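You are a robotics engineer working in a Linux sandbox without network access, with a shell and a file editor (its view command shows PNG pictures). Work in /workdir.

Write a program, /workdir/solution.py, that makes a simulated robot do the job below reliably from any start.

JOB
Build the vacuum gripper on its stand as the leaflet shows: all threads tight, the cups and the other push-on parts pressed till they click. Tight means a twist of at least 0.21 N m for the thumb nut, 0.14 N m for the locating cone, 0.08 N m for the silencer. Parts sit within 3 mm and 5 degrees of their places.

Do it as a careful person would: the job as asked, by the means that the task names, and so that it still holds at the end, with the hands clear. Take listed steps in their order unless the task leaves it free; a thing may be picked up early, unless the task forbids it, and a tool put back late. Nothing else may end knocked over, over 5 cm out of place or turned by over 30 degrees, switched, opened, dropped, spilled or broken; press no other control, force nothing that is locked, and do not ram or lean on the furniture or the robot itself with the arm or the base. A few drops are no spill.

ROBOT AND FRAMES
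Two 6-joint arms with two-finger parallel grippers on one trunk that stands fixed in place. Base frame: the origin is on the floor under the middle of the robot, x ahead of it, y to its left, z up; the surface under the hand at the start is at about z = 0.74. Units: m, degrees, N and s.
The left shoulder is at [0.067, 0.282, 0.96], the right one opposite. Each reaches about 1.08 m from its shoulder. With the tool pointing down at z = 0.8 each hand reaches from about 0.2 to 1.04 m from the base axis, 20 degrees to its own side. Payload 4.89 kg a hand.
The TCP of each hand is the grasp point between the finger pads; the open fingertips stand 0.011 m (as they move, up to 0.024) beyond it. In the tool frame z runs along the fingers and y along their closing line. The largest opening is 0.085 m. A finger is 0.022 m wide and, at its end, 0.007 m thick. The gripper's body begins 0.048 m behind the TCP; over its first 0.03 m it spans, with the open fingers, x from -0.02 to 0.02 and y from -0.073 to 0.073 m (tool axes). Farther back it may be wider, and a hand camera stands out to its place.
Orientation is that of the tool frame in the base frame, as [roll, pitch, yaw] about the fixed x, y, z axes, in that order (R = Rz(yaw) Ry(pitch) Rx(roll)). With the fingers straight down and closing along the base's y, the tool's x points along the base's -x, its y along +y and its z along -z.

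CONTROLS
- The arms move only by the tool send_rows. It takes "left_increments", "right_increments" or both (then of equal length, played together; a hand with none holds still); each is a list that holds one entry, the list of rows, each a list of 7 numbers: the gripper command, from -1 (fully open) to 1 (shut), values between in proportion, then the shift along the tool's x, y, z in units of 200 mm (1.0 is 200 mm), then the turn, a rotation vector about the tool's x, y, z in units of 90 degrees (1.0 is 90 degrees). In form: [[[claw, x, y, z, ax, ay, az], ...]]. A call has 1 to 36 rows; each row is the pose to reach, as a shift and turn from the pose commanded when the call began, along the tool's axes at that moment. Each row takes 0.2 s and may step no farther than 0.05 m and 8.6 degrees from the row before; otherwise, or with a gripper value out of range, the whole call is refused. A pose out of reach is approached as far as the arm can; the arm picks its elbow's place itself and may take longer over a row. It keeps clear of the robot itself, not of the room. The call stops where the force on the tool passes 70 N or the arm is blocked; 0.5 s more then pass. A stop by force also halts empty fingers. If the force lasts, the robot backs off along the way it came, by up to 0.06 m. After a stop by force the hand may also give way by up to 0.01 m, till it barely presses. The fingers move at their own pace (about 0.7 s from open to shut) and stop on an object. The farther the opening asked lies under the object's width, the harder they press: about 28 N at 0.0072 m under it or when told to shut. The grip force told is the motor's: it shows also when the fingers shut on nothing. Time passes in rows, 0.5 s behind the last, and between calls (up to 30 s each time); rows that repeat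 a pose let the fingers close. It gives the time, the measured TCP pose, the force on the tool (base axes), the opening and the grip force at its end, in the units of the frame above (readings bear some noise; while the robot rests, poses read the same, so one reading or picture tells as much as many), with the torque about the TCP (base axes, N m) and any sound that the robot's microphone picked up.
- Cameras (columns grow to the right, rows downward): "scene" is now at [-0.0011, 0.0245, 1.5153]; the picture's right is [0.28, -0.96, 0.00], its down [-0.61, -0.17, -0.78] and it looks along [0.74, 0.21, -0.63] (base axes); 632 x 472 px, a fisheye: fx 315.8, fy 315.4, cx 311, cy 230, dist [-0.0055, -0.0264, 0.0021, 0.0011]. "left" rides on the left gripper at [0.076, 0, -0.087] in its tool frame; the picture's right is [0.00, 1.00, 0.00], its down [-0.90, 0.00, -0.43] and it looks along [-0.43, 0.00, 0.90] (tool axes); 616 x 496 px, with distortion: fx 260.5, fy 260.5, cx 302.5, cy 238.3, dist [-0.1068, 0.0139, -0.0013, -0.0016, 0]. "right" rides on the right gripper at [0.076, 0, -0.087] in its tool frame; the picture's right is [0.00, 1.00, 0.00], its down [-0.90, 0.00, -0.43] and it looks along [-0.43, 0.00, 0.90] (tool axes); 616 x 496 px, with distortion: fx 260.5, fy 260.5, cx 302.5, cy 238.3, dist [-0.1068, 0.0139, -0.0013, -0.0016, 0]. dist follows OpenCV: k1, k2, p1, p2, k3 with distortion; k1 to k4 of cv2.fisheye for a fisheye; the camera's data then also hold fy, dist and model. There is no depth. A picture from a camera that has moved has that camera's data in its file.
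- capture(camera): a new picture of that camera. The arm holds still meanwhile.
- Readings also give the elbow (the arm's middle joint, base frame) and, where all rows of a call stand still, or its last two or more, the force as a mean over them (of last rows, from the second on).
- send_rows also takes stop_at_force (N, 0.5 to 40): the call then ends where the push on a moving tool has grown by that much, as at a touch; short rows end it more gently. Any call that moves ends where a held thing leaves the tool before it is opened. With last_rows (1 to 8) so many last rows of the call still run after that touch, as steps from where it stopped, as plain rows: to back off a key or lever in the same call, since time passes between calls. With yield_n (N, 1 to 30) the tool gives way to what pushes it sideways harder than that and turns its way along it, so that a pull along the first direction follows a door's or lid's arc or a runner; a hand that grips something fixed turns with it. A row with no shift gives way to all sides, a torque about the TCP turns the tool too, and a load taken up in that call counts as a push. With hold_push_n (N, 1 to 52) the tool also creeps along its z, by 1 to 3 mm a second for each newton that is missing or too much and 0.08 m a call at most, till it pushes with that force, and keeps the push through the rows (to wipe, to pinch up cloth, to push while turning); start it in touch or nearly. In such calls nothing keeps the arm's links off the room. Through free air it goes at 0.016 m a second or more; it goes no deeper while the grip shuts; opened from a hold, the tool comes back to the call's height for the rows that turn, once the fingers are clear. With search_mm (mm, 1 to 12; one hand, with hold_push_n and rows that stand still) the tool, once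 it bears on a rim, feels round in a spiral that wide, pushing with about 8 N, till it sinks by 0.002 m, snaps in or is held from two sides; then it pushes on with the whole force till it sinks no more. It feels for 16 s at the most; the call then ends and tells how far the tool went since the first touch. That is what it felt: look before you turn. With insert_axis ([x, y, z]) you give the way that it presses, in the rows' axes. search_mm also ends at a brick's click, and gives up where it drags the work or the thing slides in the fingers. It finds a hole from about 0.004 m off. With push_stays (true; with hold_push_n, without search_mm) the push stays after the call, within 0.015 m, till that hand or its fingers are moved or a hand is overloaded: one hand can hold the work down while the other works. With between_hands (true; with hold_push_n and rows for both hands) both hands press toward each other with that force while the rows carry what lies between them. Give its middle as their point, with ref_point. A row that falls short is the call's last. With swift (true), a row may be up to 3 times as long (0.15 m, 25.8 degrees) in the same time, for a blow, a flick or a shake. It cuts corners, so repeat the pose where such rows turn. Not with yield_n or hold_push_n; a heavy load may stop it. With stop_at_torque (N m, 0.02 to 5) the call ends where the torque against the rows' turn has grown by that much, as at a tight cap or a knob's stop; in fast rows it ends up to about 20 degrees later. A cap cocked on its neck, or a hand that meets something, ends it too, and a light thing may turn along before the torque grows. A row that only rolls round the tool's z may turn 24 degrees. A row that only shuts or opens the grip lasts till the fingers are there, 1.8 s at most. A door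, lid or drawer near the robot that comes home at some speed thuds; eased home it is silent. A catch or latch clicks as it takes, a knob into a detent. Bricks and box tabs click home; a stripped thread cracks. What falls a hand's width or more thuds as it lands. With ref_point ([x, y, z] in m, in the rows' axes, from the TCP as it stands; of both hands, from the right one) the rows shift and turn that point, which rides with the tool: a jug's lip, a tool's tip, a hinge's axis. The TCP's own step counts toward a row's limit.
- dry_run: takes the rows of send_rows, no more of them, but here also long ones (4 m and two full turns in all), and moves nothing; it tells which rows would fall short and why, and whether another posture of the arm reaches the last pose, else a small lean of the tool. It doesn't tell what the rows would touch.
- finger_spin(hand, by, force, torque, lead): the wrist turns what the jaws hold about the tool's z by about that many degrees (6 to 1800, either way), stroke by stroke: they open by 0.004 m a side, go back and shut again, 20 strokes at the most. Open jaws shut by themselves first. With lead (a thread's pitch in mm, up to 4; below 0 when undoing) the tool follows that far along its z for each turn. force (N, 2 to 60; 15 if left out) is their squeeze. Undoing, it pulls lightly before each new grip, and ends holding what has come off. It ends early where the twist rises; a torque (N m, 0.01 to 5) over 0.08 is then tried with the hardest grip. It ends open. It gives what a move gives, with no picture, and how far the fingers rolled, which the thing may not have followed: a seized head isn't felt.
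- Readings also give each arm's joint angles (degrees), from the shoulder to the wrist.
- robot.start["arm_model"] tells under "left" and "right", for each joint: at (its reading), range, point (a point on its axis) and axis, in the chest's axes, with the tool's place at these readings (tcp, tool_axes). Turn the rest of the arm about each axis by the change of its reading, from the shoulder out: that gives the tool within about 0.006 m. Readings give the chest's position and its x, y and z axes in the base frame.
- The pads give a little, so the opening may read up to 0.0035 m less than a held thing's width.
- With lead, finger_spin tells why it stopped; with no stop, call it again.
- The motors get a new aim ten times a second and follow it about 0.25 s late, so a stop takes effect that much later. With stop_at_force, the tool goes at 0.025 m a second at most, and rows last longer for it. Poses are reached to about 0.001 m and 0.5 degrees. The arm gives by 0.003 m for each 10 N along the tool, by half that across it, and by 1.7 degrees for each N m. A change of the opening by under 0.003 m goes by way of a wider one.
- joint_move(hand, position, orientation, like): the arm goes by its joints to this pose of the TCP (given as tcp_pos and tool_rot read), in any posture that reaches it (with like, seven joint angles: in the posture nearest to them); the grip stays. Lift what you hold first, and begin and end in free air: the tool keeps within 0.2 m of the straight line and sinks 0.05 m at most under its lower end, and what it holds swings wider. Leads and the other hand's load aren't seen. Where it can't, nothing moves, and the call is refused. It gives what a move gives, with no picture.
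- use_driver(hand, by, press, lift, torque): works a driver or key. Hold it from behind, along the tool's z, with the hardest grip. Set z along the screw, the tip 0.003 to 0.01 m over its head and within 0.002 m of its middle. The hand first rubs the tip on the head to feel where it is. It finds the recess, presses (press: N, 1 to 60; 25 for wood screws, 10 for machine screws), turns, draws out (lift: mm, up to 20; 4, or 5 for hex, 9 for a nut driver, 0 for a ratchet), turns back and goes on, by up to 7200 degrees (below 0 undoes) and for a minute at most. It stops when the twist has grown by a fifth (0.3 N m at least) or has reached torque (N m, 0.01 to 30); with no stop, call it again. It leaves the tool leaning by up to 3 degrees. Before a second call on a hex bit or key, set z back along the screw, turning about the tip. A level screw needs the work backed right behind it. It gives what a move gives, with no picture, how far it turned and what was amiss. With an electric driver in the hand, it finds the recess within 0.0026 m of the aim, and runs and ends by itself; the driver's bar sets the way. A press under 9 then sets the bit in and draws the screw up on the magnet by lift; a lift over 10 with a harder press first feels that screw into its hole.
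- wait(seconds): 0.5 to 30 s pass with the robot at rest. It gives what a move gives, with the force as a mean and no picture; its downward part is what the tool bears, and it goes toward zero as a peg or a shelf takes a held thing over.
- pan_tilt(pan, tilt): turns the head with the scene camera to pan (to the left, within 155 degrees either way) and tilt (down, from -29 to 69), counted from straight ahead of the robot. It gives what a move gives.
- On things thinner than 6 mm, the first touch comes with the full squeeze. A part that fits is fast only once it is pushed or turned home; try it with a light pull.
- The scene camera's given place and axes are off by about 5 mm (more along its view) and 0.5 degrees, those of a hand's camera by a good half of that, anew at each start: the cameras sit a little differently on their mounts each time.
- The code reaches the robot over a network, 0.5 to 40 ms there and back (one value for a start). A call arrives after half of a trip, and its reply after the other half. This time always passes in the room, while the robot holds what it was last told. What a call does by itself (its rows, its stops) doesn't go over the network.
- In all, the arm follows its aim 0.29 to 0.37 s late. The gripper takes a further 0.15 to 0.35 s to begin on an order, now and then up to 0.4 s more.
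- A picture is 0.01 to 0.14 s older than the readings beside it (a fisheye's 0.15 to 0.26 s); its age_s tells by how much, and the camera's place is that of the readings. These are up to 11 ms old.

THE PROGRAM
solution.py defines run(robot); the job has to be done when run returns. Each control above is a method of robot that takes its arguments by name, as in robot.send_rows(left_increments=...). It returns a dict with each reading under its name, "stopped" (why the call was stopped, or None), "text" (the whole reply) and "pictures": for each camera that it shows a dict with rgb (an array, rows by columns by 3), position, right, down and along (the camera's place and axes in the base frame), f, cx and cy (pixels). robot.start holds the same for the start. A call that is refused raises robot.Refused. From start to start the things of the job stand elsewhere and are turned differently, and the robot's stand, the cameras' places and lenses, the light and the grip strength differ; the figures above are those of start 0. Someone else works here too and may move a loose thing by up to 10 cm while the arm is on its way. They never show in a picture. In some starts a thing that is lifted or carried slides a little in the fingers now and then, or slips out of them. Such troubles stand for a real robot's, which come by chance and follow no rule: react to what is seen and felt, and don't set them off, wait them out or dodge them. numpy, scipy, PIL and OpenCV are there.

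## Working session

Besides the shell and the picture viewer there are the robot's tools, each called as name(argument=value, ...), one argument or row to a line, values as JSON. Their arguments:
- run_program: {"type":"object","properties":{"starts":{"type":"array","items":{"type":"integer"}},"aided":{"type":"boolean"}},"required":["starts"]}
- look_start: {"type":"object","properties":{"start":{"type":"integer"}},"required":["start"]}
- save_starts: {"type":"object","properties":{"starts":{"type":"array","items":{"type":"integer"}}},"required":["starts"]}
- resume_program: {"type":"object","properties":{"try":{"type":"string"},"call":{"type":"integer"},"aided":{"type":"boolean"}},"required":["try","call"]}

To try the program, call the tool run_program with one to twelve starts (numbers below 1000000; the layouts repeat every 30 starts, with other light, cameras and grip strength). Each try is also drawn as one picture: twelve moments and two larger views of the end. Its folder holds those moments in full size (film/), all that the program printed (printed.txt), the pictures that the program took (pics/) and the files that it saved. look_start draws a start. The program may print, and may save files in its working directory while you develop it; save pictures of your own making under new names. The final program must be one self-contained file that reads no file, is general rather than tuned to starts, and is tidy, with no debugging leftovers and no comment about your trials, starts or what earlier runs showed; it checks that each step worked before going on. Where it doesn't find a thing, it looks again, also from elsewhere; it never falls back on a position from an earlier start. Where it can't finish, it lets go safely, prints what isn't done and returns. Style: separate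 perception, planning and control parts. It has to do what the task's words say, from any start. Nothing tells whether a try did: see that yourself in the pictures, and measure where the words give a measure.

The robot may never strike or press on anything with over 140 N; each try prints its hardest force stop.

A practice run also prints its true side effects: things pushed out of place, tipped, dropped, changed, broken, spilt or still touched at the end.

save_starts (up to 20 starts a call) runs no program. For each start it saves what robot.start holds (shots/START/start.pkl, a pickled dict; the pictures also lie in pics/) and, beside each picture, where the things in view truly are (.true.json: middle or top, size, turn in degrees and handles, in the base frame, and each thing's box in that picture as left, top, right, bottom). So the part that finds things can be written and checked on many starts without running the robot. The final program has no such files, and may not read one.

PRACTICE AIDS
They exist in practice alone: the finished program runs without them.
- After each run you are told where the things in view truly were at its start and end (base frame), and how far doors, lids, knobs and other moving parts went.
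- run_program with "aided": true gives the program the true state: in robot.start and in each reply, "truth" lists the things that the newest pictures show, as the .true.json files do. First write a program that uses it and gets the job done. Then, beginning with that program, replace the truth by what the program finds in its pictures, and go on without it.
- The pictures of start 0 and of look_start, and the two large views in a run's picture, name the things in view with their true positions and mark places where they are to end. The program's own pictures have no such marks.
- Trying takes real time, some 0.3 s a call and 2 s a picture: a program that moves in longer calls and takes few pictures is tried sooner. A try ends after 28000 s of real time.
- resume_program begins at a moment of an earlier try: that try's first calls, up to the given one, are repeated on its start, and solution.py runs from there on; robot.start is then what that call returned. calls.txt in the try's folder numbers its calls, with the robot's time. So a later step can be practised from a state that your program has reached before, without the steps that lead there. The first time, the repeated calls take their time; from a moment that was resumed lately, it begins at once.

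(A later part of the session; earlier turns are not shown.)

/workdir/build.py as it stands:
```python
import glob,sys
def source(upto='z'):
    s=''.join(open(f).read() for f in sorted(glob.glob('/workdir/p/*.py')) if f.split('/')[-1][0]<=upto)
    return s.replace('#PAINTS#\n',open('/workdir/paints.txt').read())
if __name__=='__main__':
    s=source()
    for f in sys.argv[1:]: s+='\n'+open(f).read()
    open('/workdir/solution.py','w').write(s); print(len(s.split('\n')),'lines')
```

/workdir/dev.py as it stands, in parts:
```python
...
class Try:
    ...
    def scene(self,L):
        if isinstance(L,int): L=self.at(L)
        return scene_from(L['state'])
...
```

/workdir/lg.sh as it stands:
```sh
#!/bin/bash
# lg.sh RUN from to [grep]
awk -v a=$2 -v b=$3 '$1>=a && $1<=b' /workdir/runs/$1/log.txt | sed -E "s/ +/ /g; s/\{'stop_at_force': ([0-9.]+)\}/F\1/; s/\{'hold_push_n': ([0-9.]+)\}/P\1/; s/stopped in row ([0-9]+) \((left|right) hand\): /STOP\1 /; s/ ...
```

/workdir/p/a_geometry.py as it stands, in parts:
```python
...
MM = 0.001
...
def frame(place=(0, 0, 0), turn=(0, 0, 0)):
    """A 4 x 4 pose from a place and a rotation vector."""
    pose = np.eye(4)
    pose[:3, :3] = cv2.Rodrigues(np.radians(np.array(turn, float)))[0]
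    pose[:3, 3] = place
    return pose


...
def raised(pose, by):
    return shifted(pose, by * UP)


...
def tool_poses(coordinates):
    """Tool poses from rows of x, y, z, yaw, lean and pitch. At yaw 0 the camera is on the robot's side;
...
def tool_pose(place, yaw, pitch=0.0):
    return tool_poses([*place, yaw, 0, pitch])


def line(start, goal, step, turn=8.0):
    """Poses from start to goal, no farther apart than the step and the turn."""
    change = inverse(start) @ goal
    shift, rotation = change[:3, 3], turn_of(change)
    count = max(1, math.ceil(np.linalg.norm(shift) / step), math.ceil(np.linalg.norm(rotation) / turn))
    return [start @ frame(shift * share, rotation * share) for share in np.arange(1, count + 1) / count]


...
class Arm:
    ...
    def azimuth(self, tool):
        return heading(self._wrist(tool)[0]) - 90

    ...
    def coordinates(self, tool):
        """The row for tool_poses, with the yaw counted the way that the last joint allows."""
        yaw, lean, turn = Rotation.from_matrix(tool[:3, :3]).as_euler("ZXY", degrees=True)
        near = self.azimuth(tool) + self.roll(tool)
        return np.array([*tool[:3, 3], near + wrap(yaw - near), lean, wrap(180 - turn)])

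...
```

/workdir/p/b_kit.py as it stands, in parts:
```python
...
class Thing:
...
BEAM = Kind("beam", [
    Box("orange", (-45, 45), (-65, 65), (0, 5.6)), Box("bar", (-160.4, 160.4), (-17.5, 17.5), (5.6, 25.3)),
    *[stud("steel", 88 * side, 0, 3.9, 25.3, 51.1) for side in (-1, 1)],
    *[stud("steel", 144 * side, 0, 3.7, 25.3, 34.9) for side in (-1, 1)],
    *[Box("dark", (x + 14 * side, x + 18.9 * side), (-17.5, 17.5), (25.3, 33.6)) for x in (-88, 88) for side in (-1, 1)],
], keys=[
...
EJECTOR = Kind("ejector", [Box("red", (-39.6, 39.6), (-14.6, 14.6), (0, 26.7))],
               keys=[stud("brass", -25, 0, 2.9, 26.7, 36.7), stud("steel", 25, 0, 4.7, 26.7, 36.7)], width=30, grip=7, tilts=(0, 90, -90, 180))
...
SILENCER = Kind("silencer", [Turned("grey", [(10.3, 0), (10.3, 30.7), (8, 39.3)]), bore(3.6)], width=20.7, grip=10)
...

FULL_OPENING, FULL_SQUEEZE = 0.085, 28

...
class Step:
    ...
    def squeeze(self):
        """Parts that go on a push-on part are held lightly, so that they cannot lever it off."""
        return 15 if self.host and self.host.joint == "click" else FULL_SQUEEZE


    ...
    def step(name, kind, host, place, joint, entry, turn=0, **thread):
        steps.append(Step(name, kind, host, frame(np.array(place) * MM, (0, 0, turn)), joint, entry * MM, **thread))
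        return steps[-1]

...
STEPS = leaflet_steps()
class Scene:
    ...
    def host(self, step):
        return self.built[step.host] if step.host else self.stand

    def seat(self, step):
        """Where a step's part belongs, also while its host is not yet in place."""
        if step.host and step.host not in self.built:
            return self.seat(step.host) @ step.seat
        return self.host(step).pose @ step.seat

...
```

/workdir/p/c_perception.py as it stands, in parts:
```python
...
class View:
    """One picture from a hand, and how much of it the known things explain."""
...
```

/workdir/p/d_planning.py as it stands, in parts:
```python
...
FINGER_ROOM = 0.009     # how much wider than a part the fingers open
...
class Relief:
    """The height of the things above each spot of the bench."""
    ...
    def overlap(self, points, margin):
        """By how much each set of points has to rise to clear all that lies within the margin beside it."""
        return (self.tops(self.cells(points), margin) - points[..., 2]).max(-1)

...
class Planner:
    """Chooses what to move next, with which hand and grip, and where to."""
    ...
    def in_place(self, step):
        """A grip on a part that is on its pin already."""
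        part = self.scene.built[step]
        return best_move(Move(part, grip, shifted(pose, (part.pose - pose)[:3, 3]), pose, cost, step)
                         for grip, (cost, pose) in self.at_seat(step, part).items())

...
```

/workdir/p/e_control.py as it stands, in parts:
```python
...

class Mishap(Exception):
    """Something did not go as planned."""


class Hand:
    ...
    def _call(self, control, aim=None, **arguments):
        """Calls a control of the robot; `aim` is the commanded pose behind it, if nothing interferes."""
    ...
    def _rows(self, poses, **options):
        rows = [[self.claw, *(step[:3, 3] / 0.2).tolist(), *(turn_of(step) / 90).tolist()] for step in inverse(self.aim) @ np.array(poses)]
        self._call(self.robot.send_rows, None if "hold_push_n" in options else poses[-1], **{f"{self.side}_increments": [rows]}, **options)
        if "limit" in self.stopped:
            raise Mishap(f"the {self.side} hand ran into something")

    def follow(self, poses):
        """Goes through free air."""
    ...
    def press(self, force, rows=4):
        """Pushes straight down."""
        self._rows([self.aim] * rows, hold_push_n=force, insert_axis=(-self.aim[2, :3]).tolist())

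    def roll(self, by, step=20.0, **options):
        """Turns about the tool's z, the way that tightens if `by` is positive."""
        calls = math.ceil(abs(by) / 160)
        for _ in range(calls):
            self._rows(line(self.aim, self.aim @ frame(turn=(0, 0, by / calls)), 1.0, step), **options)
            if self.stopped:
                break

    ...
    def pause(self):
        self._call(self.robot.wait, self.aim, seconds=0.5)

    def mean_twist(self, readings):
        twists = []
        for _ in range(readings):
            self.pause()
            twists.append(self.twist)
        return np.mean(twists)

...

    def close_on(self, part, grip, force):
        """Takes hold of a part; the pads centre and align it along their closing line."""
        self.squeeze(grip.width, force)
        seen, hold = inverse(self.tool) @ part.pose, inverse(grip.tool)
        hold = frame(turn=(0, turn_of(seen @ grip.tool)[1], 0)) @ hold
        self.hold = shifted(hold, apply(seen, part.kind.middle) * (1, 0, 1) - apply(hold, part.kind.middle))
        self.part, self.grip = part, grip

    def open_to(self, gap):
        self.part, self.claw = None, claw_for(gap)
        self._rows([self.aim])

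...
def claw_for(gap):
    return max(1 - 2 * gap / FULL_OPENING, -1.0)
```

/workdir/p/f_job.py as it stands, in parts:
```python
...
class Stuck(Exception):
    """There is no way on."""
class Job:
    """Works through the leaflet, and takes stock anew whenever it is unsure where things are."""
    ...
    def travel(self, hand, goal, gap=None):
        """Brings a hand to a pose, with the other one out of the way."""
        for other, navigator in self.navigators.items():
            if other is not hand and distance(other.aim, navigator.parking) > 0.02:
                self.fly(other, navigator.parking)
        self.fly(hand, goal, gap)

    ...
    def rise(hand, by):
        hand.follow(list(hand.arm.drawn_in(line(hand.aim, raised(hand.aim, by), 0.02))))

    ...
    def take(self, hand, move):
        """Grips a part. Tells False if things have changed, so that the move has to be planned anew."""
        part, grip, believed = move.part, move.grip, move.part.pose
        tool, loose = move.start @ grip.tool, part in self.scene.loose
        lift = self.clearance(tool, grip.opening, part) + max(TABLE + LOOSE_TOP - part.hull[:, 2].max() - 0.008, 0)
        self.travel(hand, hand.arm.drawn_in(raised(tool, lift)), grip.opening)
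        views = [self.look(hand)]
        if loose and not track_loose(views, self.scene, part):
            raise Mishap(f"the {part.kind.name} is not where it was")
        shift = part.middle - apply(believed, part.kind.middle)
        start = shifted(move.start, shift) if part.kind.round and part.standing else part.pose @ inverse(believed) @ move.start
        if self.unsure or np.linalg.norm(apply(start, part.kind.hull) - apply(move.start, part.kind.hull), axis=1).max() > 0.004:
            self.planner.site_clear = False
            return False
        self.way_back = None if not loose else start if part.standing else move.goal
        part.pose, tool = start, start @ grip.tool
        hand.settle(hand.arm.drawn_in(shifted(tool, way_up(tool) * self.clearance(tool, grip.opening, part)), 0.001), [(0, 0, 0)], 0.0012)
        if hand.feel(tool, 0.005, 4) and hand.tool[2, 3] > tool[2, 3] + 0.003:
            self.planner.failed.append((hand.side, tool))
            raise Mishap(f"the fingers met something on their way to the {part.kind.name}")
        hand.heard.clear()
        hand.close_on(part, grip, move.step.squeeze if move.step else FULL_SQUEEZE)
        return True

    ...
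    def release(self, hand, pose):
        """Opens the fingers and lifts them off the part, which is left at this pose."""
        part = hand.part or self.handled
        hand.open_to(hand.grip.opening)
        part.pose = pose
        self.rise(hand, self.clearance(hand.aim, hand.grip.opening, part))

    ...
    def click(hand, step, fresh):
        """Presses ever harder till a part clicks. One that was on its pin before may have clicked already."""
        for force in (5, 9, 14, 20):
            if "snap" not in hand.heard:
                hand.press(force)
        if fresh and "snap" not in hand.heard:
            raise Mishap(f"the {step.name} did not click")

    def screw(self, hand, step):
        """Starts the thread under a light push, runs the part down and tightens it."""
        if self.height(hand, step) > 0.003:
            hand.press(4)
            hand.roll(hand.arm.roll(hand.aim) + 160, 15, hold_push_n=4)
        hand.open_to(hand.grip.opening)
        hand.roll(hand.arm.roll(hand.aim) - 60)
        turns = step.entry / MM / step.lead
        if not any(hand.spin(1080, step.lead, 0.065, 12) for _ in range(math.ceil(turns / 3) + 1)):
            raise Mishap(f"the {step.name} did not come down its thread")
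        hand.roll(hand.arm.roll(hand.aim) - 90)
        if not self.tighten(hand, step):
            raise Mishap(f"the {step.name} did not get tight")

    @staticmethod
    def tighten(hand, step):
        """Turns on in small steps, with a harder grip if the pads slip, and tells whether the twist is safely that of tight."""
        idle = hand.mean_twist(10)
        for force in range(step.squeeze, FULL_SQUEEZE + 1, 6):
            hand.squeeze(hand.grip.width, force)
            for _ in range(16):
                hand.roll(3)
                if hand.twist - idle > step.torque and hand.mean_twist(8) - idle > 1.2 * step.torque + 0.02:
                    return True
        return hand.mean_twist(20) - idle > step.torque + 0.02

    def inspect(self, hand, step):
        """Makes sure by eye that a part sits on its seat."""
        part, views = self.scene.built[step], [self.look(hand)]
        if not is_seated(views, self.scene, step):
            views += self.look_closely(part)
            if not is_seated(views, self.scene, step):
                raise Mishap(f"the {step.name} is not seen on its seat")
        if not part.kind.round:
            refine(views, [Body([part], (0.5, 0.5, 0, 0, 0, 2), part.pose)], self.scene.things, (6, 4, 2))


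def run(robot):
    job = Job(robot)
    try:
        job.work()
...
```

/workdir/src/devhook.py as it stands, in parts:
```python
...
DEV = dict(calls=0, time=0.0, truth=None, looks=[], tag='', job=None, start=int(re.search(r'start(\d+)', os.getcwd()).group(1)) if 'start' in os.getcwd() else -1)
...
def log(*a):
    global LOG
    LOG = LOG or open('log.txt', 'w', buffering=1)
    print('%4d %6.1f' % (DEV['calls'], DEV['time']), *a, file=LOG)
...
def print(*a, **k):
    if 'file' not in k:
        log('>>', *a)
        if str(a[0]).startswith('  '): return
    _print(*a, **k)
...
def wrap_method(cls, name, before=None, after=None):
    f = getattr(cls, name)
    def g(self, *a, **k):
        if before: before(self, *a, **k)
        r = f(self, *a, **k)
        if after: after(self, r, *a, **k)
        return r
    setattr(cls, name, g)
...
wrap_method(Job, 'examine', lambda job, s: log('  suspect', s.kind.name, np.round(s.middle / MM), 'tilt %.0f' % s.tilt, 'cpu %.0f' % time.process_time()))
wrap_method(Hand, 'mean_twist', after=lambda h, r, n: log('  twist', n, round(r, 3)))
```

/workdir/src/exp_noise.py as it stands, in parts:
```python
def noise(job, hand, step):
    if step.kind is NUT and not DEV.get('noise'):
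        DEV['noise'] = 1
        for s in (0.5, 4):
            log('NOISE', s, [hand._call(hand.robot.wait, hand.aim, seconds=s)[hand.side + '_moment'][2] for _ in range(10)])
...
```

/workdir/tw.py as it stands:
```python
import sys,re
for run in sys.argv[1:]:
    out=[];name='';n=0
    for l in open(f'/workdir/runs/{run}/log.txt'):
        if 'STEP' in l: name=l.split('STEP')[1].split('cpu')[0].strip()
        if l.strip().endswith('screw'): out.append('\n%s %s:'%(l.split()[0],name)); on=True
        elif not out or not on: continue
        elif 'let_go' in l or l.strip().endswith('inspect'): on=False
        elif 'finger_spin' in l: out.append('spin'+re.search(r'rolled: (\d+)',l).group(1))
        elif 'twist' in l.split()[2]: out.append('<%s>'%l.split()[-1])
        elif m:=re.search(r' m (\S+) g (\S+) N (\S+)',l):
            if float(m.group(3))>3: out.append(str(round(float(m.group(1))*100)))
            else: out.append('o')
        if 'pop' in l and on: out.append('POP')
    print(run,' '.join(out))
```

```bash
cd /workdir
grep -c crack runs/025*/log.txt; W=200 ./lg.sh 025_start63 1340 1372 | grep -v "^1[0-9]* [0-9.]* >>" ; W=200 ./lg.sh 025_start63 1440 1468; W=200 ./lg.sh 025_start63 1795 1812
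```

```text
runs/025_start61/log.txt:0
runs/025_start63/log.txt:0
runs/025_start65/log.txt:0
runs/025_start67/log.txt:0
1340 2110.9 . r 2 [853.4 -58.9 879.5] f [0.1 -0.9 0.5] m -0.01 g 39.8 N 0.1
1340 2110.9 inspect
1342 2111.9 on_pin ejector 1 match 0.63 [ 0.5 -0. 0.9] [-0. 0. 0.]
1342 2111.9 built ejector tb [ 0.6 -0.5] foot -0 yaw -90.0/-89.7 tilt 0
1342 2111.9 STEP silencer cpu 126
1342 2111.9 take silencer [ 896. -270. 740.] tilt 0 ('right' 0 0 0) cpu 126 cost 0.4 to silencer
1343 2117.1 . r 19 [ 896.8 -269.2 842.4] f [-0.2 0.5 0.1] m 0.02 g 29.6 N 0.1
1346 2119.2 . r 1 [ 895.9 -270.1 811.7] f [-0.1 0.0 -0.5] m 0.01 g 29.6 N 0.0
1347 2121.4 . r 8 F4 [ 896.5 -270.3 774.3] f [0.6 0.4 -0.7] m 0.01 g 29.6 N 0.1
1347 2121.4 close moved [ 0.2 -0.3 -0. ] tb [-0.6 -0. ] foot -0 yaw 162.0/-12.2 tilt 0
1348 2123.7 . r 6 [ 896.4 -270.3 774.2] f [0.8 0.0 1.0] m -0.02 g 20.9 N 19.2
1348 2123.7 mate
1349 2128.8 . r 20 d[-134.5 -180.4 -49.7] f [-0.1 0.0 -0.4] m 0.01 g 20.9 N 19.6
1350 2132.9 . r 17 d[-0.3 -1. 32.3] f [0.5 -0.7 0.4] m 0.0 g 20.9 N 19.2
1352 2133.9 load moved [-0.3 0.1 -0.4] [ 0. -0.5 0. ] tb [ 0.1 -0.2] foot 0 yaw -21.0/165.7 tilt 0 | host tb [ 0. -0.] foot -0 yaw -90.0/-89.7 tilt 0
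1353 2136.0 . r 5 F3.0 d[ 0.1 -0.4 13.8] f [-0.3 0.5 0.1] m -0.01 g 20.9 N 19.8
1354 2136.8 . r 1 d[ 0.6 0.2 11.9] f [-0.5 -0.2 -0.5] m -0.03 g 20.9 N 19.6
1355 2137.7 . r 1 d[-0.6 -0.9 12.2] f [0.3 0.7 1.3] m -0.05 g 20.9 N 19.9
1356 2138.8 . r 1 d[ 0.7 0.3 11.6] f [0.5 0.3 -0.5] m -0.04 g 20.9 N 19.3
1357 2139.6 . r 1 d[ 0.6 -0.7 11.6] f [0.1 0.6 -0.3] m 0.0 g 20.9 N 20.0
1358 2140.5 . r 1 d[-0.6 0.3 12. ] f [0.3 0.9 0.2] m 0.0 g 20.9 N 20.2
1359 2142.7 . r 10 F3.0 d[-0.9 0.3 4.1] f [0.2 0.8 0.2] m 0.02 g 20.9 N 19.4 STOP9 F
1359 2142.7 screw
1360 2144.2 . r 4 P4 d[-0.8 0.5 4.1] f [-0.1 -0.4 3.6] m 0.0 g 20.9 N 19.7
1361 2147.0 . r 11 P4 d[0.4 0.3 3.5] f [0.5 -0.4 4.0] m 0.0 g 20.9 N 19.3
1362 2149.8 . r 11 P4 d[-0.6 -0.3 3. ] f [0.1 -0.2 3.9] m 0.0 g 20.9 N 19.5
1363 2150.9 . r 1 [854.2 -24.8 873.7] f [0.0 0.0 0.4] m 0.0 g 30.0 N 0.2
1364 2152.7 . r 6 [854.3 -24.7 873.8] f [-0.2 -1.0 -1.1] m 0.0 g 30.0 N 0.0
1365 2154.6 . r 6 [854.3 -24.5 873.1] f [0.0 -0.1 -0.1] m -0.02 g 30.0 N 0.0
1366 2161.1 . r finger_spin [854.4 -24.8 872.9] f [-0.3 1.0 0.1] m 0.02 g 20.9 N 40.4 heard: pop fingers rolled: 132.0 strokes: 2 stopped: it has come off its thread and is still held
1366 2161.1 let_go
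1367 2162.8 . r 1 [854.4 -24.7 872.9] f [1.4 -0.1 0.9] m -0.01 g 29.7 N 0.1
1368 2164.2 . r 4 [853.7 -23.8 941.1] f [0.5 0.1 -0.1] m -0.01 g 29.7 N 0.0
1368 2164.2 survey
1369 2168.5 . r 18 [ 454.1 -601.8 1048.2] f [0.2 -0.1 0.8] m 0.01 g 29.7 N 0.0
1370 2171.2 . l 10 [763.8 551.2 968.2] f [0.4 -0.3 0.4] m 0.0 g 85.4 N 0.0
1440 2283.6 . r 11 [855.4 -24.7 934.7] f [0.6 -1.1 -0.1] m 0.04 g 85.3 N 0.0
1443 2287.8 . r 12 [854.6 -23.5 933.3] f [0.3 0.8 -0.7] m 0.01 g 85.3 N 0.2
1446 2291.8 . r 11 [848.6 -27.8 932.2] f [0.0 -0.5 0.0] m -0.01 g 85.3 N 0.1
1448 2292.8 on_pin silencer 4 match 0.61 [ 0.1 -0.2 3.4] [0.4 0.2 0. ]
1448 2292.8 identified silencer (array([854. -25. 862.]) 'tilt 0' np.False_ 'fit 0.58' 'tb [-0.3 -0.1] foot -1 yaw -102.0/-89.6 tilt 0') cpu 138
1448 2292.8 surveyed; lacking [] stand [855.1 -50. ] -90.0 []
1448 2292.8 STEP ejector cpu 138
1448 2292.8 take ejector [855. -50. 811.] tilt 0 ('right' 0 180 0) cpu 139 cost 0.4 to ejector
1449 2298.3 . r 10 [853.6 -50.2 878.5] f [-0.5 -0.3 -0.6] m -0.01 g 39.0 N 0.1
1452 2300.2 . r 1 [854.5 -50.2 878.7] f [1.0 -0.1 -0.5] m -0.01 g 39.0 N 0.0
1453 2302.5 . r 8 F4 [855.6 -50.2 842. ] f [0.6 -0.1 -0.1] m 0.02 g 39.0 N 0.1
1453 2302.5 close moved [-0. 0. 0.] tb [-0.8 -0.3] foot -0 yaw -90.0/-90.1 tilt 0
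1454 2303.7 . r 1 [855.1 -50.1 842. ] f [-1.4 -1.1 0.9] m -0.02 g 30.4 N 40.7
1455 2305.1 . r 4 P5 d[ 0.9 -0. 0.1] f [-5.3 -1.6 5.6] m 0.01 g 30.4 N 40.7 heard: snap
1456 2306.8 . r 1 [855.2 -50.1 842.2] f [-0.5 -0.8 -0.3] m -0.06 g 39.9 N 0.0
1457 2307.8 . r 2 [855. -50.1 875.5] f [-0.4 0.1 0.6] m 0.0 g 39.9 N 0.1
1457 2307.8 inspect
1459 2308.8 on_pin ejector 1 match 0.52 [ 0.4 -0. 0.6] [ 0.2 -0.2 1.1]
1459 2308.8 built ejector tb [-0.4 0.2] foot -0 yaw -90.0/-89.9 tilt 0
1459 2308.8 STEP silencer cpu 139
1459 2308.8 take silencer [856. -25. 842.] tilt 0 ('right' 0 0 0) cpu 139 cost 0.5 to silencer
1460 2313.4 . r 17 [857.2 -25.4 910.8] f [-0.1 -0.6 0.6] m -0.01 g 29.6 N 0.0
1463 2315.4 . r 1 [857.1 -25.4 910.8] f [-0.9 -0.1 0.3] m -0.01 g 29.6 N 0.2
1464 2317.6 . r 8 F4 [856.5 -25.4 873.1] f [0.6 0.4 -0.7] m 0.01 g 29.6 N 0.0
1464 2317.6 close moved [-0. 0. -0.] 
1465 2319.8 . r 6 [856.6 -25.2 873.3] f [0.7 -0.9 0.3] m 0.02 g 20.6 N 19.5
1465 2319.8 screw
1466 2321.3 . r 4 P4 d[0.7 0.2 3.3] f [-0.7 -0.8 4.1] m -0.02 g 20.6 N 19.5
1467 2324.1 . r 11 P4 d[-0.3 0.5 2.9] f [-5.6 0.3 4.2] m 0.02 g 20.6 N 19.5 heard: pop
1467 2324.1 >> Taking stock again because a part was heard to pop off.
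1467 2324.1 let_go
1468 2325.8 . r 1 [854.6 -24.8 872.8] f [0.2 0.7 0.8] m 0.03 g 29.9 N 0.0
1795 2860.3 . r 1 [855.4 -49.8 841.2] f [0.6 0.3 -0.1] m 0.03 g 30.1 N 41.0
1796 2861.8 . r 4 P5 d[ 0. -0.1 -1. ] f [-1.1 -0.7 3.2] m -0.04 g 30.1 N 40.9 heard: snap
1797 2863.0 . r 1 [855.2 -50. 838.2] f [0.6 -0.1 0.2] m 0.03 g 39.8 N 0.1
1798 2864.1 . r 2 [855. -49. 878.1] f [-0.1 -0.8 0.4] m -0.01 g 39.8 N 0.1
1798 2864.1 inspect
1800 2865.1 on_pin ejector 1 match 0.53 [ 0.2 -0.1 0.7] [-0.2 0.5 0.7]
1800 2865.1 built ejector tb [-0.2 0.2] foot -0 yaw -91.0/-90.3 tilt 0
1800 2865.1 STEP silencer cpu 175
1800 2865.1 take silencer [856. -25. 841.] tilt 0 ('right' 0 0 0) cpu 175 cost 0.5 to silencer
1801 2869.5 . r 17 [856.9 -26.7 911.4] f [-0.1 0.2 0.1] m 0.01 g 29.7 N 0.0
1804 2871.4 . r 1 [856.9 -26.7 911.3] f [-0.4 0.2 -0.1] m 0.01 g 29.7 N 0.2
1805 2872.2 . r 1 [857. -25.4 911.5] f [-0.1 -0.2 0.4] m -0.02 g 29.7 N 0.0
1806 2874.5 . r 8 F4 [856.6 -24.5 873.8] f [0.5 0.2 0.5] m -0.01 g 29.7 N 0.0
1806 2874.5 close moved [ 0. 0. -0.] 
1807 2876.5 . r 6 [856.6 -24.7 874. ] f [-0.4 0.2 0.1] m 0.0 g 20.7 N 16.2
1807 2876.5 screw
1808 2877.8 . r 1 [856.6 -24.7 874. ] f [-0.4 -0.4 -0.7] m -0.03 g 30.0 N 0.0
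1809 2879.5 . r 5 [856.6 -24.8 875.3] f [-0.4 -0.3 -0.4] m 0.0 g 30.0 N 0.0
1810 2889.3 . r finger_spin [855.4 -24.4 875.7] f [0.5 0.9 0.2] m 0.0 g 21.1 N 40.4 heard: pop fingers rolled: 0.0 strokes: 2 stopped: it has come off its thread and is still held
1810 2889.3 >> Taking stock again because a part was heard to pop off.
1810 2889.3 let_go
1811 2890.5 . r 1 [855.4 -24.4 875.7] f [-0.8 -0.3 0.9] m -0.01 g 29.4 N 0.0
1812 2892.0 . r 4 [855.9 -25.3 939. ] f [0.0 -0.3 -0.2] m 0.02 g 29.4 N 0.0
1812 2892.0 survey
```

```bash
cd /workdir && for r in 61 65 67; do echo == $r; W=170 ./lg.sh 025_start$r 0 9000 'left the f|not seen|not where|identified|suspect' | grep -v -E "thumb nut" | head -22; done
```

```text
== 61
 152 275.4 >> Taking stock again because the cross arm has left the fingers.
 219 375.7 suspect cross arm [837. 362. 766.] tilt 0 cpu 59
 232 404.1 identified cross arm (array([839. 363. 766.]) 'tilt 0' np.True_ 'fit 1.26' 'tb [0.2 0.4] foot 0 yaw 87.0/-3.3 tilt 0') cpu 64
5484 7506.4 >> Taking stock again because the silencer is not where it was.
5550 7606.7 suspect silencer [668. -11. 760.] tilt 0 cpu 358
5564 7639.4 identified silencer (array([670. -11. 760.]) 'tilt 0' np.True_ 'fit 1.20' 'tb [ 0.3 -0.1] foot -0 yaw 153.0/95.1 tilt 0') cpu 362
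5660 7801.5 suspect silencer [856. 75. 858.] tilt 0 cpu 374
5673 7830.6 identified silencer (array([856. 75. 862.]) 'tilt 0' np.False_ 'fit 0.52' 'tb [ 0.4 -0.2] foot -1 yaw -73.0/-90.5 tilt 0') cpu 377
5762 7976.3 suspect silencer [856. 75. 858.] tilt 0 cpu 388
5775 8004.5 identified silencer (array([856. 75. 861.]) 'tilt 1' np.False_ 'fit 0.50' 'tb [ 0.3 -0.5] foot -1 yaw -23.0/-91.1 tilt 0') cpu 391
6517 9135.5 >> Taking stock again because the cup has left the fingers.
6585 9241.0 suspect cup [ 943. -300. 757.] tilt 80 cpu 449
6600 9278.2 identified cup (array([ 942. -300. 757.]) 'tilt 80' False 'fit 0.90' 'tb [-0.4 0.1] foot -7 yaw 179.0/-178.5 tilt 90') cpu 452
6682 9410.1 suspect cup [ 939. -299. 757.] tilt 80 cpu 466
6697 9445.6 identified cup (array([ 938. -300. 755.]) 'tilt 0' np.True_ 'fit 1.41' 'tb [-0.5 -0.3] foot -0 yaw 51.0/-130.8 tilt 0') cpu 469
== 65
 160 287.1 >> Taking stock again because the left cross arm is not seen on its seat.
 225 389.0 suspect cross arm [854. 185. 847.] tilt 14 cpu 60
 238 417.7 identified cross arm (array([853. 187. 851.]) 'tilt 0' np.False_ 'fit 1.23' 'tb [ 0.5 -0.2] foot 0 yaw -90.0/0.3 tilt 0') cpu 67
6511 8806.4 suspect silencer [855. 125. 858.] tilt 0 cpu 410
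6524 8836.5 identified silencer (array([855. 125. 862.]) 'tilt 0' np.False_ 'fit 0.40' 'tb [-0.2 0.7] foot -0 yaw -65.0/-89.8 tilt 0') cpu 414
7145 9858.7 >> Taking stock again because the cup has left the fingers.
7212 9964.2 suspect cup [ 838. -162. 757.] tilt 80 cpu 467
7226 9999.4 identified cup (array([ 843. -166. 757.]) 'tilt 80' False 'fit 0.93' 'tb [0.5 0.2] foot -7 yaw -144.0/-143.3 tilt 90') cpu 471
7308 10133.3 suspect cup [ 842. -164. 755.] tilt 0 cpu 484
7322 10167.2 identified cup (array([ 841. -163. 755.]) 'tilt 0' np.True_ 'fit 1.44' 'tb [-0.2 -0.5] foot -0 yaw 148.0/-125.7 tilt 0') cpu 487
== 67
 125 234.2 >> Taking stock again because the beam has left the fingers.
 191 333.9 suspect beam [851. 379. 766.] tilt 0 cpu 66
 204 363.2 identified beam (array([851. 379. 766.]) 'tilt 0' np.True_ 'fit 1.11' 'tb [ 0.2 -0.4] foot 0 yaw -1.0/-1.1 tilt 0') cpu 70
```

```bash
cd /workdir && for r in 021_start60 021_start62 021_start63 022_start63 023_start60 023_start63 024_start60 024_start62 025_start61 025_start65 025_start67; do echo $r $(grep -oE "g 2[01]\.[0-9] N [0-9.]+" runs/$r/log.txt | awk '{print int($4)}' | sort -n | uniq -c | sort -rn | head -3 | awk '{printf "%sN x%s  ",$2,$1}') max $(grep -oE " N [0-9.]+" runs/$r/log.txt | awk '{print $2}' | sort -n | tail -1); done; python - <<'E'
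import re,glob,numpy as np,collections
for pat in ('023*','024*'):
    D=collections.defaultdict(list)
    for f in glob.glob(f'/workdir/runs/{pat}/log.txt'):
        for l in open(f):
            m=re.search(r'STROKE v (\d) (-?\d+) (ok|POP \w+) \[(.*?)\] \[(.*?)\]',l)
            if m:
                a,b=(np.array(m.group(k).split(),float) for k in (4,5)); D[int(m.group(1))].append((m.group(3),np.hypot(*a[:2]),np.hypot(*b[:2]),m.group(2)))
    for v,r in sorted(D.items()): print(pat,v,len(r),collections.Counter(x[0] for x in r),'close',np.round(np.percentile([x[1] for x in r],[50,90,100]),1),'roll',np.round(np.percentile([x[2] for x in r if x[3]!='60'] or [0],[50,90,100]),1))
E
grep -h -B1 "heard: pop" runs/025*/log.txt | sed -E 's/ +/ /g' | grep -E "pop" | cut -c1-150 | grep -v finger_spin | head -12; grep -h "finger_spin.*pop" runs/025*/log.txt | grep -oE "rolled: [0-9.]+ strokes: [0-9]+" | sort | uniq -c
```

```text
021_start60 max
021_start62 max
021_start63 max
022_start63 max
023_start60 max
023_start63 max
024_start60 12N x53 15N x31 13N x8 max 32.7
024_start62 16N x71 20N x16 17N x5 max 42.7
025_start61 20N x18 42N x15 19N x14 max 43.7
025_start65 13N x26 12N x19 32N x12 max 33.7
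025_start67 max 39.0
024* 0 18 Counter({'ok': 18}) close [0.5 3.6 4. ] roll [1.4 3.6 4.9]
024* 1 18 Counter({'ok': 18}) close [0.8 3.1 3.4] roll [1.2 3.2 3.3]
024* 2 18 Counter({'ok': 18}) close [2.6 3.7 4.4] roll [2.3 4.6 4.9]
024* 3 18 Counter({'ok': 18}) close [0.4 0.8 1.9] roll [0.6 1.9 3.3]
024* 4 18 Counter({'ok': 18}) close [0.4 0.7 0.9] roll [1.7 4.1 4.7]
5694 7872.6 . l 11 {'hold_push_n': 4} [855.1 75.4 875.8] d[0.1 0.2 2.7] f [-4.3, -2.4, 3.5] m 0.01 g 20.9 N 20.1 heard: pop
1467 2324.1 . r 11 {'hold_push_n': 4} [854.7 -24.8 872.8] d[-0.3 0.5 2.9] f [-5.6, 0.3, 4.2] m 0.02 g 20.6 N 19.5 heard: pop
1705 2716.2 . r 1 [855.8 -25.2 876.5] f [-0.2, 0.8, -0.3] m 0.18 g 20.6 N 15.3 heard: pop
2315 3727.7 . r 6 [855.4 -24.5 870.7] f [-0.3, -0.7, -0.5] m -0.01 g 20.8 N 19.2 heard: pop
     21 rolled: 0.0 strokes: 2
      1 rolled: 1.0 strokes: 2
      1 rolled: 132.0 strokes: 2
      1 rolled: 37.0 strokes: 1
      1 rolled: 80.0 strokes: 2
      1 rolled: 82.0 strokes: 2
```

```bash
cd /workdir && python - <<'E'
s=open('/workdir/p/e_control.py').read()
a=s.index('    def roll('); b=s.index('    def close_on(')
s=s[:a]+'''    def turn(self, by):
        """Screws on by some degrees, pushing lightly and giving way sideways."""
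        self._rows(line(self.aim, self.aim @ frame(turn=(0, 0, by)), 1.0, 15), **TURNING)

    def spin_to(self, goal):
        """Rolls the open fingers round to a pose that is nearly on the tool's axis."""
        ends = self.arm.coordinates(self.aim), self.arm.coordinates(goal)
        poses = tool_poses(np.linspace(*ends, 2 + int(abs(ends[1][3] - ends[0][3]) / 8))[1:])
        self.follow(list(poses))

    def squeeze(self, width, share):
        """Shuts the fingers on something of this width with a share of their force, and makes sure that it is between them."""
        if share < 1:
            self.claw = claw_for(width - 0.0072 * share)
            self._rows([self.aim] * 7, yield_n=1)
        else:
            self.claw = 1.0
            self._rows([self.aim])
        if abs(self.gap - width) > 0.004 or self.pinch < 3:
            self.open_to(width + FINGER_ROOM)
            raise Mishap("the fingers did not close on the part as they should")

'''+s[b:]
s=s.replace('''None if "hold_push_n" in options else poses[-1]''','''None if {"hold_push_n", "yield_n"} & options.keys() else poses[-1]''')
s=s.replace('''def close_on(self, part, grip, force):''','''def close_on(self, part, grip, share):''').replace("self.squeeze(grip.width, force)","self.squeeze(grip.width, share)")
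s=s.replace('''        self.pause()
        return View(''','''        self._call(self.robot.wait, self.aim, seconds=0.5)
        return View(''')
s=s.replace('''class Mishap(''','''TURNING = dict(hold_push_n=4, yield_n=1)


class Mishap(''')
open('/workdir/p/e_control.py','w').write(s)

s=open('/workdir/p/b_kit.py').read()
s=s.replace('''        """Parts that go on a push-on part are held lightly, so that they cannot lever it off."""
        return 15 if self.host and self.host.joint == "click" else FULL_SQUEEZE
''','''        """The share of the grip's force. A part that goes on a push-on part is held lightly, lest it lever that off."""
        return 0.5 if self.host and self.host.joint == "click" else 1
''').replace("FULL_OPENING, FULL_SQUEEZE = 0.085, 28","FULL_OPENING = 0.085")
open('/workdir/p/b_kit.py','w').write(s)

s=open('/workdir/p/f_job.py').read()
s=s.replace("else FULL_SQUEEZE)","else 1)")
a=s.index('    def screw('); b=s.index('    def inspect(')
s=s[:a]+'''    def screw(self, hand, step):
        """Runs a part down its thread with a light grip, stroke by stroke, and then tightens it."""
        for _ in range(math.ceil(step.entry / MM / step.lead) + 3):
            while (room := hand.arm.roll(hand.aim) + 160) > 10:
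                hand.turn(min(room, 80))
                if hand.twist > 0.06 and self.is_down(hand, step):
                    return self.tighten(hand, step)
            self.regrip(hand, step, 0.5)
        raise Mishap(f"the {step.name} did not come down its thread")

    @staticmethod
    def is_down(hand, step):
        """Whether the twist lasts when the part is turned a little further."""
        twists = []
        for _ in range(3):
            hand.turn(3)
            twists.append(hand.twist)
        return np.mean(twists) > 0.05

    def regrip(self, hand, step, share):
        """Takes a new grip on a threaded part, with the wrist wound back."""
        hand.open_to(hand.grip.opening)
        place = (self.scene.seat(step) @ hand.grip.tool)[:3, 3]
        place[2] = max(place[2], hand.tool[2, 3])
        hand.spin_to(tool_pose(place, hand.arm.azimuth(hand.aim) + 155))
        hand.squeeze(hand.grip.width, share)

    def tighten(self, hand, step):
        """Turns on in small steps, with a harder grip if the pads slip, till the twist is that of tight beyond all noise."""
        for share in (0.5, 0.75, 1, 1):
            if share * hand.grip.width < 0.09 * step.torque:
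                continue
            self.regrip(hand, step, share)
            twists = []
            for _ in range(14):
                hand.turn(3)
                twists.append(hand.twist)
                if any(np.mean(twists[-count:]) > 1.1 * step.torque + 0.07 / math.sqrt(count) for count in range(1, len(twists) + 1)):
                    return
        raise Mishap(f"the {step.name} did not get tight")

'''+s[b:]
open('/workdir/p/f_job.py','w').write(s)

s=open('/workdir/src/devhook.py').read()
s=s.replace("wrap_method(Hand, 'mean_twist', after=lambda h, r, n: log('  twist', n, round(r, 3)))\n","""def cap(job, mishap):
    DEV.setdefault('why', []).append(str(mishap))
    if DEV['why'][-4:].count(str(mishap)) >= 4 and 'left the f' not in str(mishap) or DEV['time'] > DEV.get('limit', 3400): print(mishap); raise Stuck('DEV cap')
wrap_method(Job, 'note', cap)
wrap_method(Job, 'tighten', lambda *a: log('  tighten'))
""")
open('/workdir/src/devhook.py','w').write(s)
E
cat > src/exp_pop.py <<'E'

DEV['limit'] = 1300
SHORT = [s for s in STEPS if s.kind in (BEAM, EJECTOR, SILENCER) or s.name in ('right cone',)]
Job.to_do = property(lambda self: [s for s in SHORT if s not in self.done])
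Planner.in_the_way = lambda self, p: p.kind is not BEAM and Relief([Thing(BEAM, self.scene.seat(STEPS[0]))]).overlap(p.footprint, 0.008) > 0
VARIANTS = [dict(hold_push_n=4, yield_n=1), dict(yield_n=1), dict(hold_push_n=10, yield_n=1), dict(hold_push_n=10)]
def repress(job, hand, step):
    grip, tool = hand.grip, hand.tool
    hand.open_to(grip.opening); job.rise(hand, 0.05); hand.pops.clear()
    job.scene.built[step].pose = job.scene.seat(step); job.scene.built[SHORT[1]].pose = job.scene.seat(SHORT[1])
    move = job.planner.in_place(SHORT[1]); h = job.hands[move.grip.side]; job.take(h, move); job.click(h, SHORT[1], False); job.release(h, job.scene.seat(SHORT[1]))
    job.travel(hand, raised(tool, 0.05), grip.opening); hand.follow([tool]); hand.grip = grip
_screw = Job.screw
def screw(self, hand, step):
    if step.kind is not SILENCER: return _screw(self, hand, step)
    DEV['moments'] = True
    for k in range(4):
        v = (k + DEV['start'] // 2 * 2) % 4
        TURNING.clear(); TURNING.update(VARIANTS[v]); log('VARIANT', v)
        try:
            hand.press(3); _screw(self, hand, step); log('RESULT', v, 'ok')
            hand.part = None
            if k == 3: break
            for _ in range(2):
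                hand.open_to(hand.grip.opening); hand.spin_to(tool_pose(hand.aim[:3, 3], hand.arm.azimuth(hand.aim) - 150)); hand.squeeze(hand.grip.width, 0.7)
                for _ in range(2): hand._rows(line(hand.aim, hand.aim @ frame(turn=(0, 0, -150)), 1.0, 15), yield_n=1)
            self.regrip(hand, step, 0.5)
        except Mishap as e:
            log('RESULT', v, e)
            if 'pop' in str(e): repress(self, hand, step)
            try: self.regrip(hand, step, 0.5)
            except Mishap as e: log('RESULT again', e)
    TURNING.clear(); TURNING.update(VARIANTS[0])
Job.screw = screw
E
python build.py src/devhook.py src/exp_pop.py && python -c "import solution"
```

```text
2067 lines
```

run_program(
  starts=[61,63],
  aided=true,
)

```text
start 61: the program ran to its end; ended at 955 s after 499 calls; force stops 0; side effects: none; picture: runs/026_start61/film.png
truly, at the start (base frame, m): gripper beam middle [0.865, 0.3, 0.766], turned -2.0 degrees; cross arm middle [0.989, 0.405, 0.766], turned -89.0 degrees; coil spring middle [0.732, 0.043, 0.752], turned 114.0 degrees; coil spring middle [0.849, 0.191, 0.752], turned -125.0 degrees; cross arm middle [0.826, 0.513, 0.766], turned 86.0 degrees; coil spring middle [0.961, 0.175, 0.752], turned 178.0 degrees; coil spring middle [0.749, -0.414, 0.752], turned -168.0 degrees; thumb nut middle [0.67, -0.358, 0.75], turned -6.0 degrees; locating cone middle [0.895, -0.347, 0.775], turned -74.0 degrees; bellows cup middle [0.888, -0.101, 0.755], turned -176.0 degrees; bellows cup middle [1.119, -0.35, 0.755], turned 112.0 degrees; thumb nut middle [0.85, -0.298, 0.75], turned 139.0 degrees; locating cone middle [0.727, -0.234, 0.775], turned -152.0 degrees; bellows cup middle [1.053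, -0.231, 0.755], turned -167.0 degrees; bellows cup middle [0.814, -0.504, 0.755], turned 147.0 degrees; vacuum ejector middle [0.959, -0.519, 0.759], turned -65.0 degrees
truly, at the end (base frame, m): gripper beam middle [0.855, 0.05, 0.811], turned -91.0 degrees; cross arm middle [0.989, 0.405, 0.766], turned -89.0 degrees; coil spring middle [0.732, 0.043, 0.752], turned 114.0 degrees; coil spring middle [0.74, 0.22, 0.752], turned -141.0 degrees; cross arm middle [0.826, 0.513, 0.766], turned 86.0 degrees; coil spring middle [0.961, 0.175, 0.752], turned 178.0 degrees; thumb nut middle [0.67, -0.358, 0.75], turned -6.0 degrees; locating cone middle [0.895, -0.347, 0.775], turned -74.0 degrees; bellows cup middle [0.921, -0.18, 0.755], turned 176.0 degrees; bellows cup middle [1.119, -0.35, 0.755], turned 112.0 degrees; locating cone middle [0.854, -0.094, 0.846], turned 14.0 degrees; bellows cup middle [1.053, -0.231, 0.755], turned -167.0 degrees; bellows cup middle [0.814, -0.504, 0.755], turned 147.0 degrees; vacuum ejector middle [0.855, 0.05, 0.83], turned -90.0 degrees; silencer middle [0.855, 0.075, 0.859], turned -31.0 degrees; vacuum filter middle [1.044, -0.146, 0.757], turned -10.0 degrees
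Taking stock again, because the right cone did not go on its pin.
The gripper is built.

start 63: the program ran to its end; ended at 985 s after 498 calls; force stops 0; side effects: none; picture: runs/026_start63/film.png
truly, at the start (base frame, m): gripper beam middle [0.82, 0.108, 0.766], turned 1.0 degrees; cross arm middle [0.901, 0.274, 0.766], turned 104.0 degrees; coil spring middle [0.719, 0.011, 0.752], turned 74.0 degrees; coil spring middle [0.811, -0.24, 0.752], turned -98.0 degrees; cross arm middle [0.887, 0.491, 0.766], turned -51.0 degrees; coil spring middle [0.701, -0.174, 0.752], turned -144.0 degrees; thumb nut middle [0.734, -0.094, 0.75], turned 93.0 degrees; locating cone middle [0.707, -0.602, 0.775], turned 127.0 degrees; bellows cup middle [0.857, -0.5, 0.755], turned -74.0 degrees; bellows cup middle [0.681, -0.285, 0.755], turned -169.0 degrees; thumb nut middle [0.857, -0.245, 0.75], turned -85.0 degrees; locating cone middle [0.765, -0.532, 0.775], turned -94.0 degrees; bellows cup middle [0.737, -0.369, 0.755], turned 32.0 degrees; bellows cup middle [0.681, -0.436, 0.755], turned -51.0 degrees; vacuum ejector middle [1.073, -0.541, 0.759], turned -151.0 degrees; silencer middle [0.894, -0.192, 0.76], turned 164.0 degrees
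truly, at the end (base frame, m): gripper beam middle [0.855, -0.05, 0.811], turned -91.0 degrees; cross arm middle [0.901, 0.274, 0.766], turned 104.0 degrees; coil spring middle [0.719, 0.011, 0.752], turned 74.0 degrees; coil spring middle [0.811, -0.24, 0.752], turned -98.0 degrees; cross arm middle [0.887, 0.491, 0.766], turned -51.0 degrees; coil spring middle [0.701, -0.174, 0.752], turned -144.0 degrees; thumb nut middle [0.734, -0.094, 0.75], turned 93.0 degrees; locating cone middle [0.707, -0.602, 0.775], turned 127.0 degrees; bellows cup middle [0.857, -0.5, 0.755], turned -74.0 degrees; bellows cup middle [0.681, -0.285, 0.755], turned -169.0 degrees; thumb nut middle [0.857, -0.245, 0.75], turned -85.0 degrees; locating cone middle [0.853, -0.194, 0.846], turned 109.0 degrees; bellows cup middle [0.737, -0.369, 0.755], turned 32.0 degrees; bellows cup middle [0.681, -0.436, 0.755], turned -51.0 degrees; vacuum ejector middle [0.855, -0.05, 0.83], turned -91.0 degrees; silencer middle [0.855, -0.025, 0.859], turned -17.0 degrees
Taking stock again, because the ejector has left the fingers.
The gripper is built.
```

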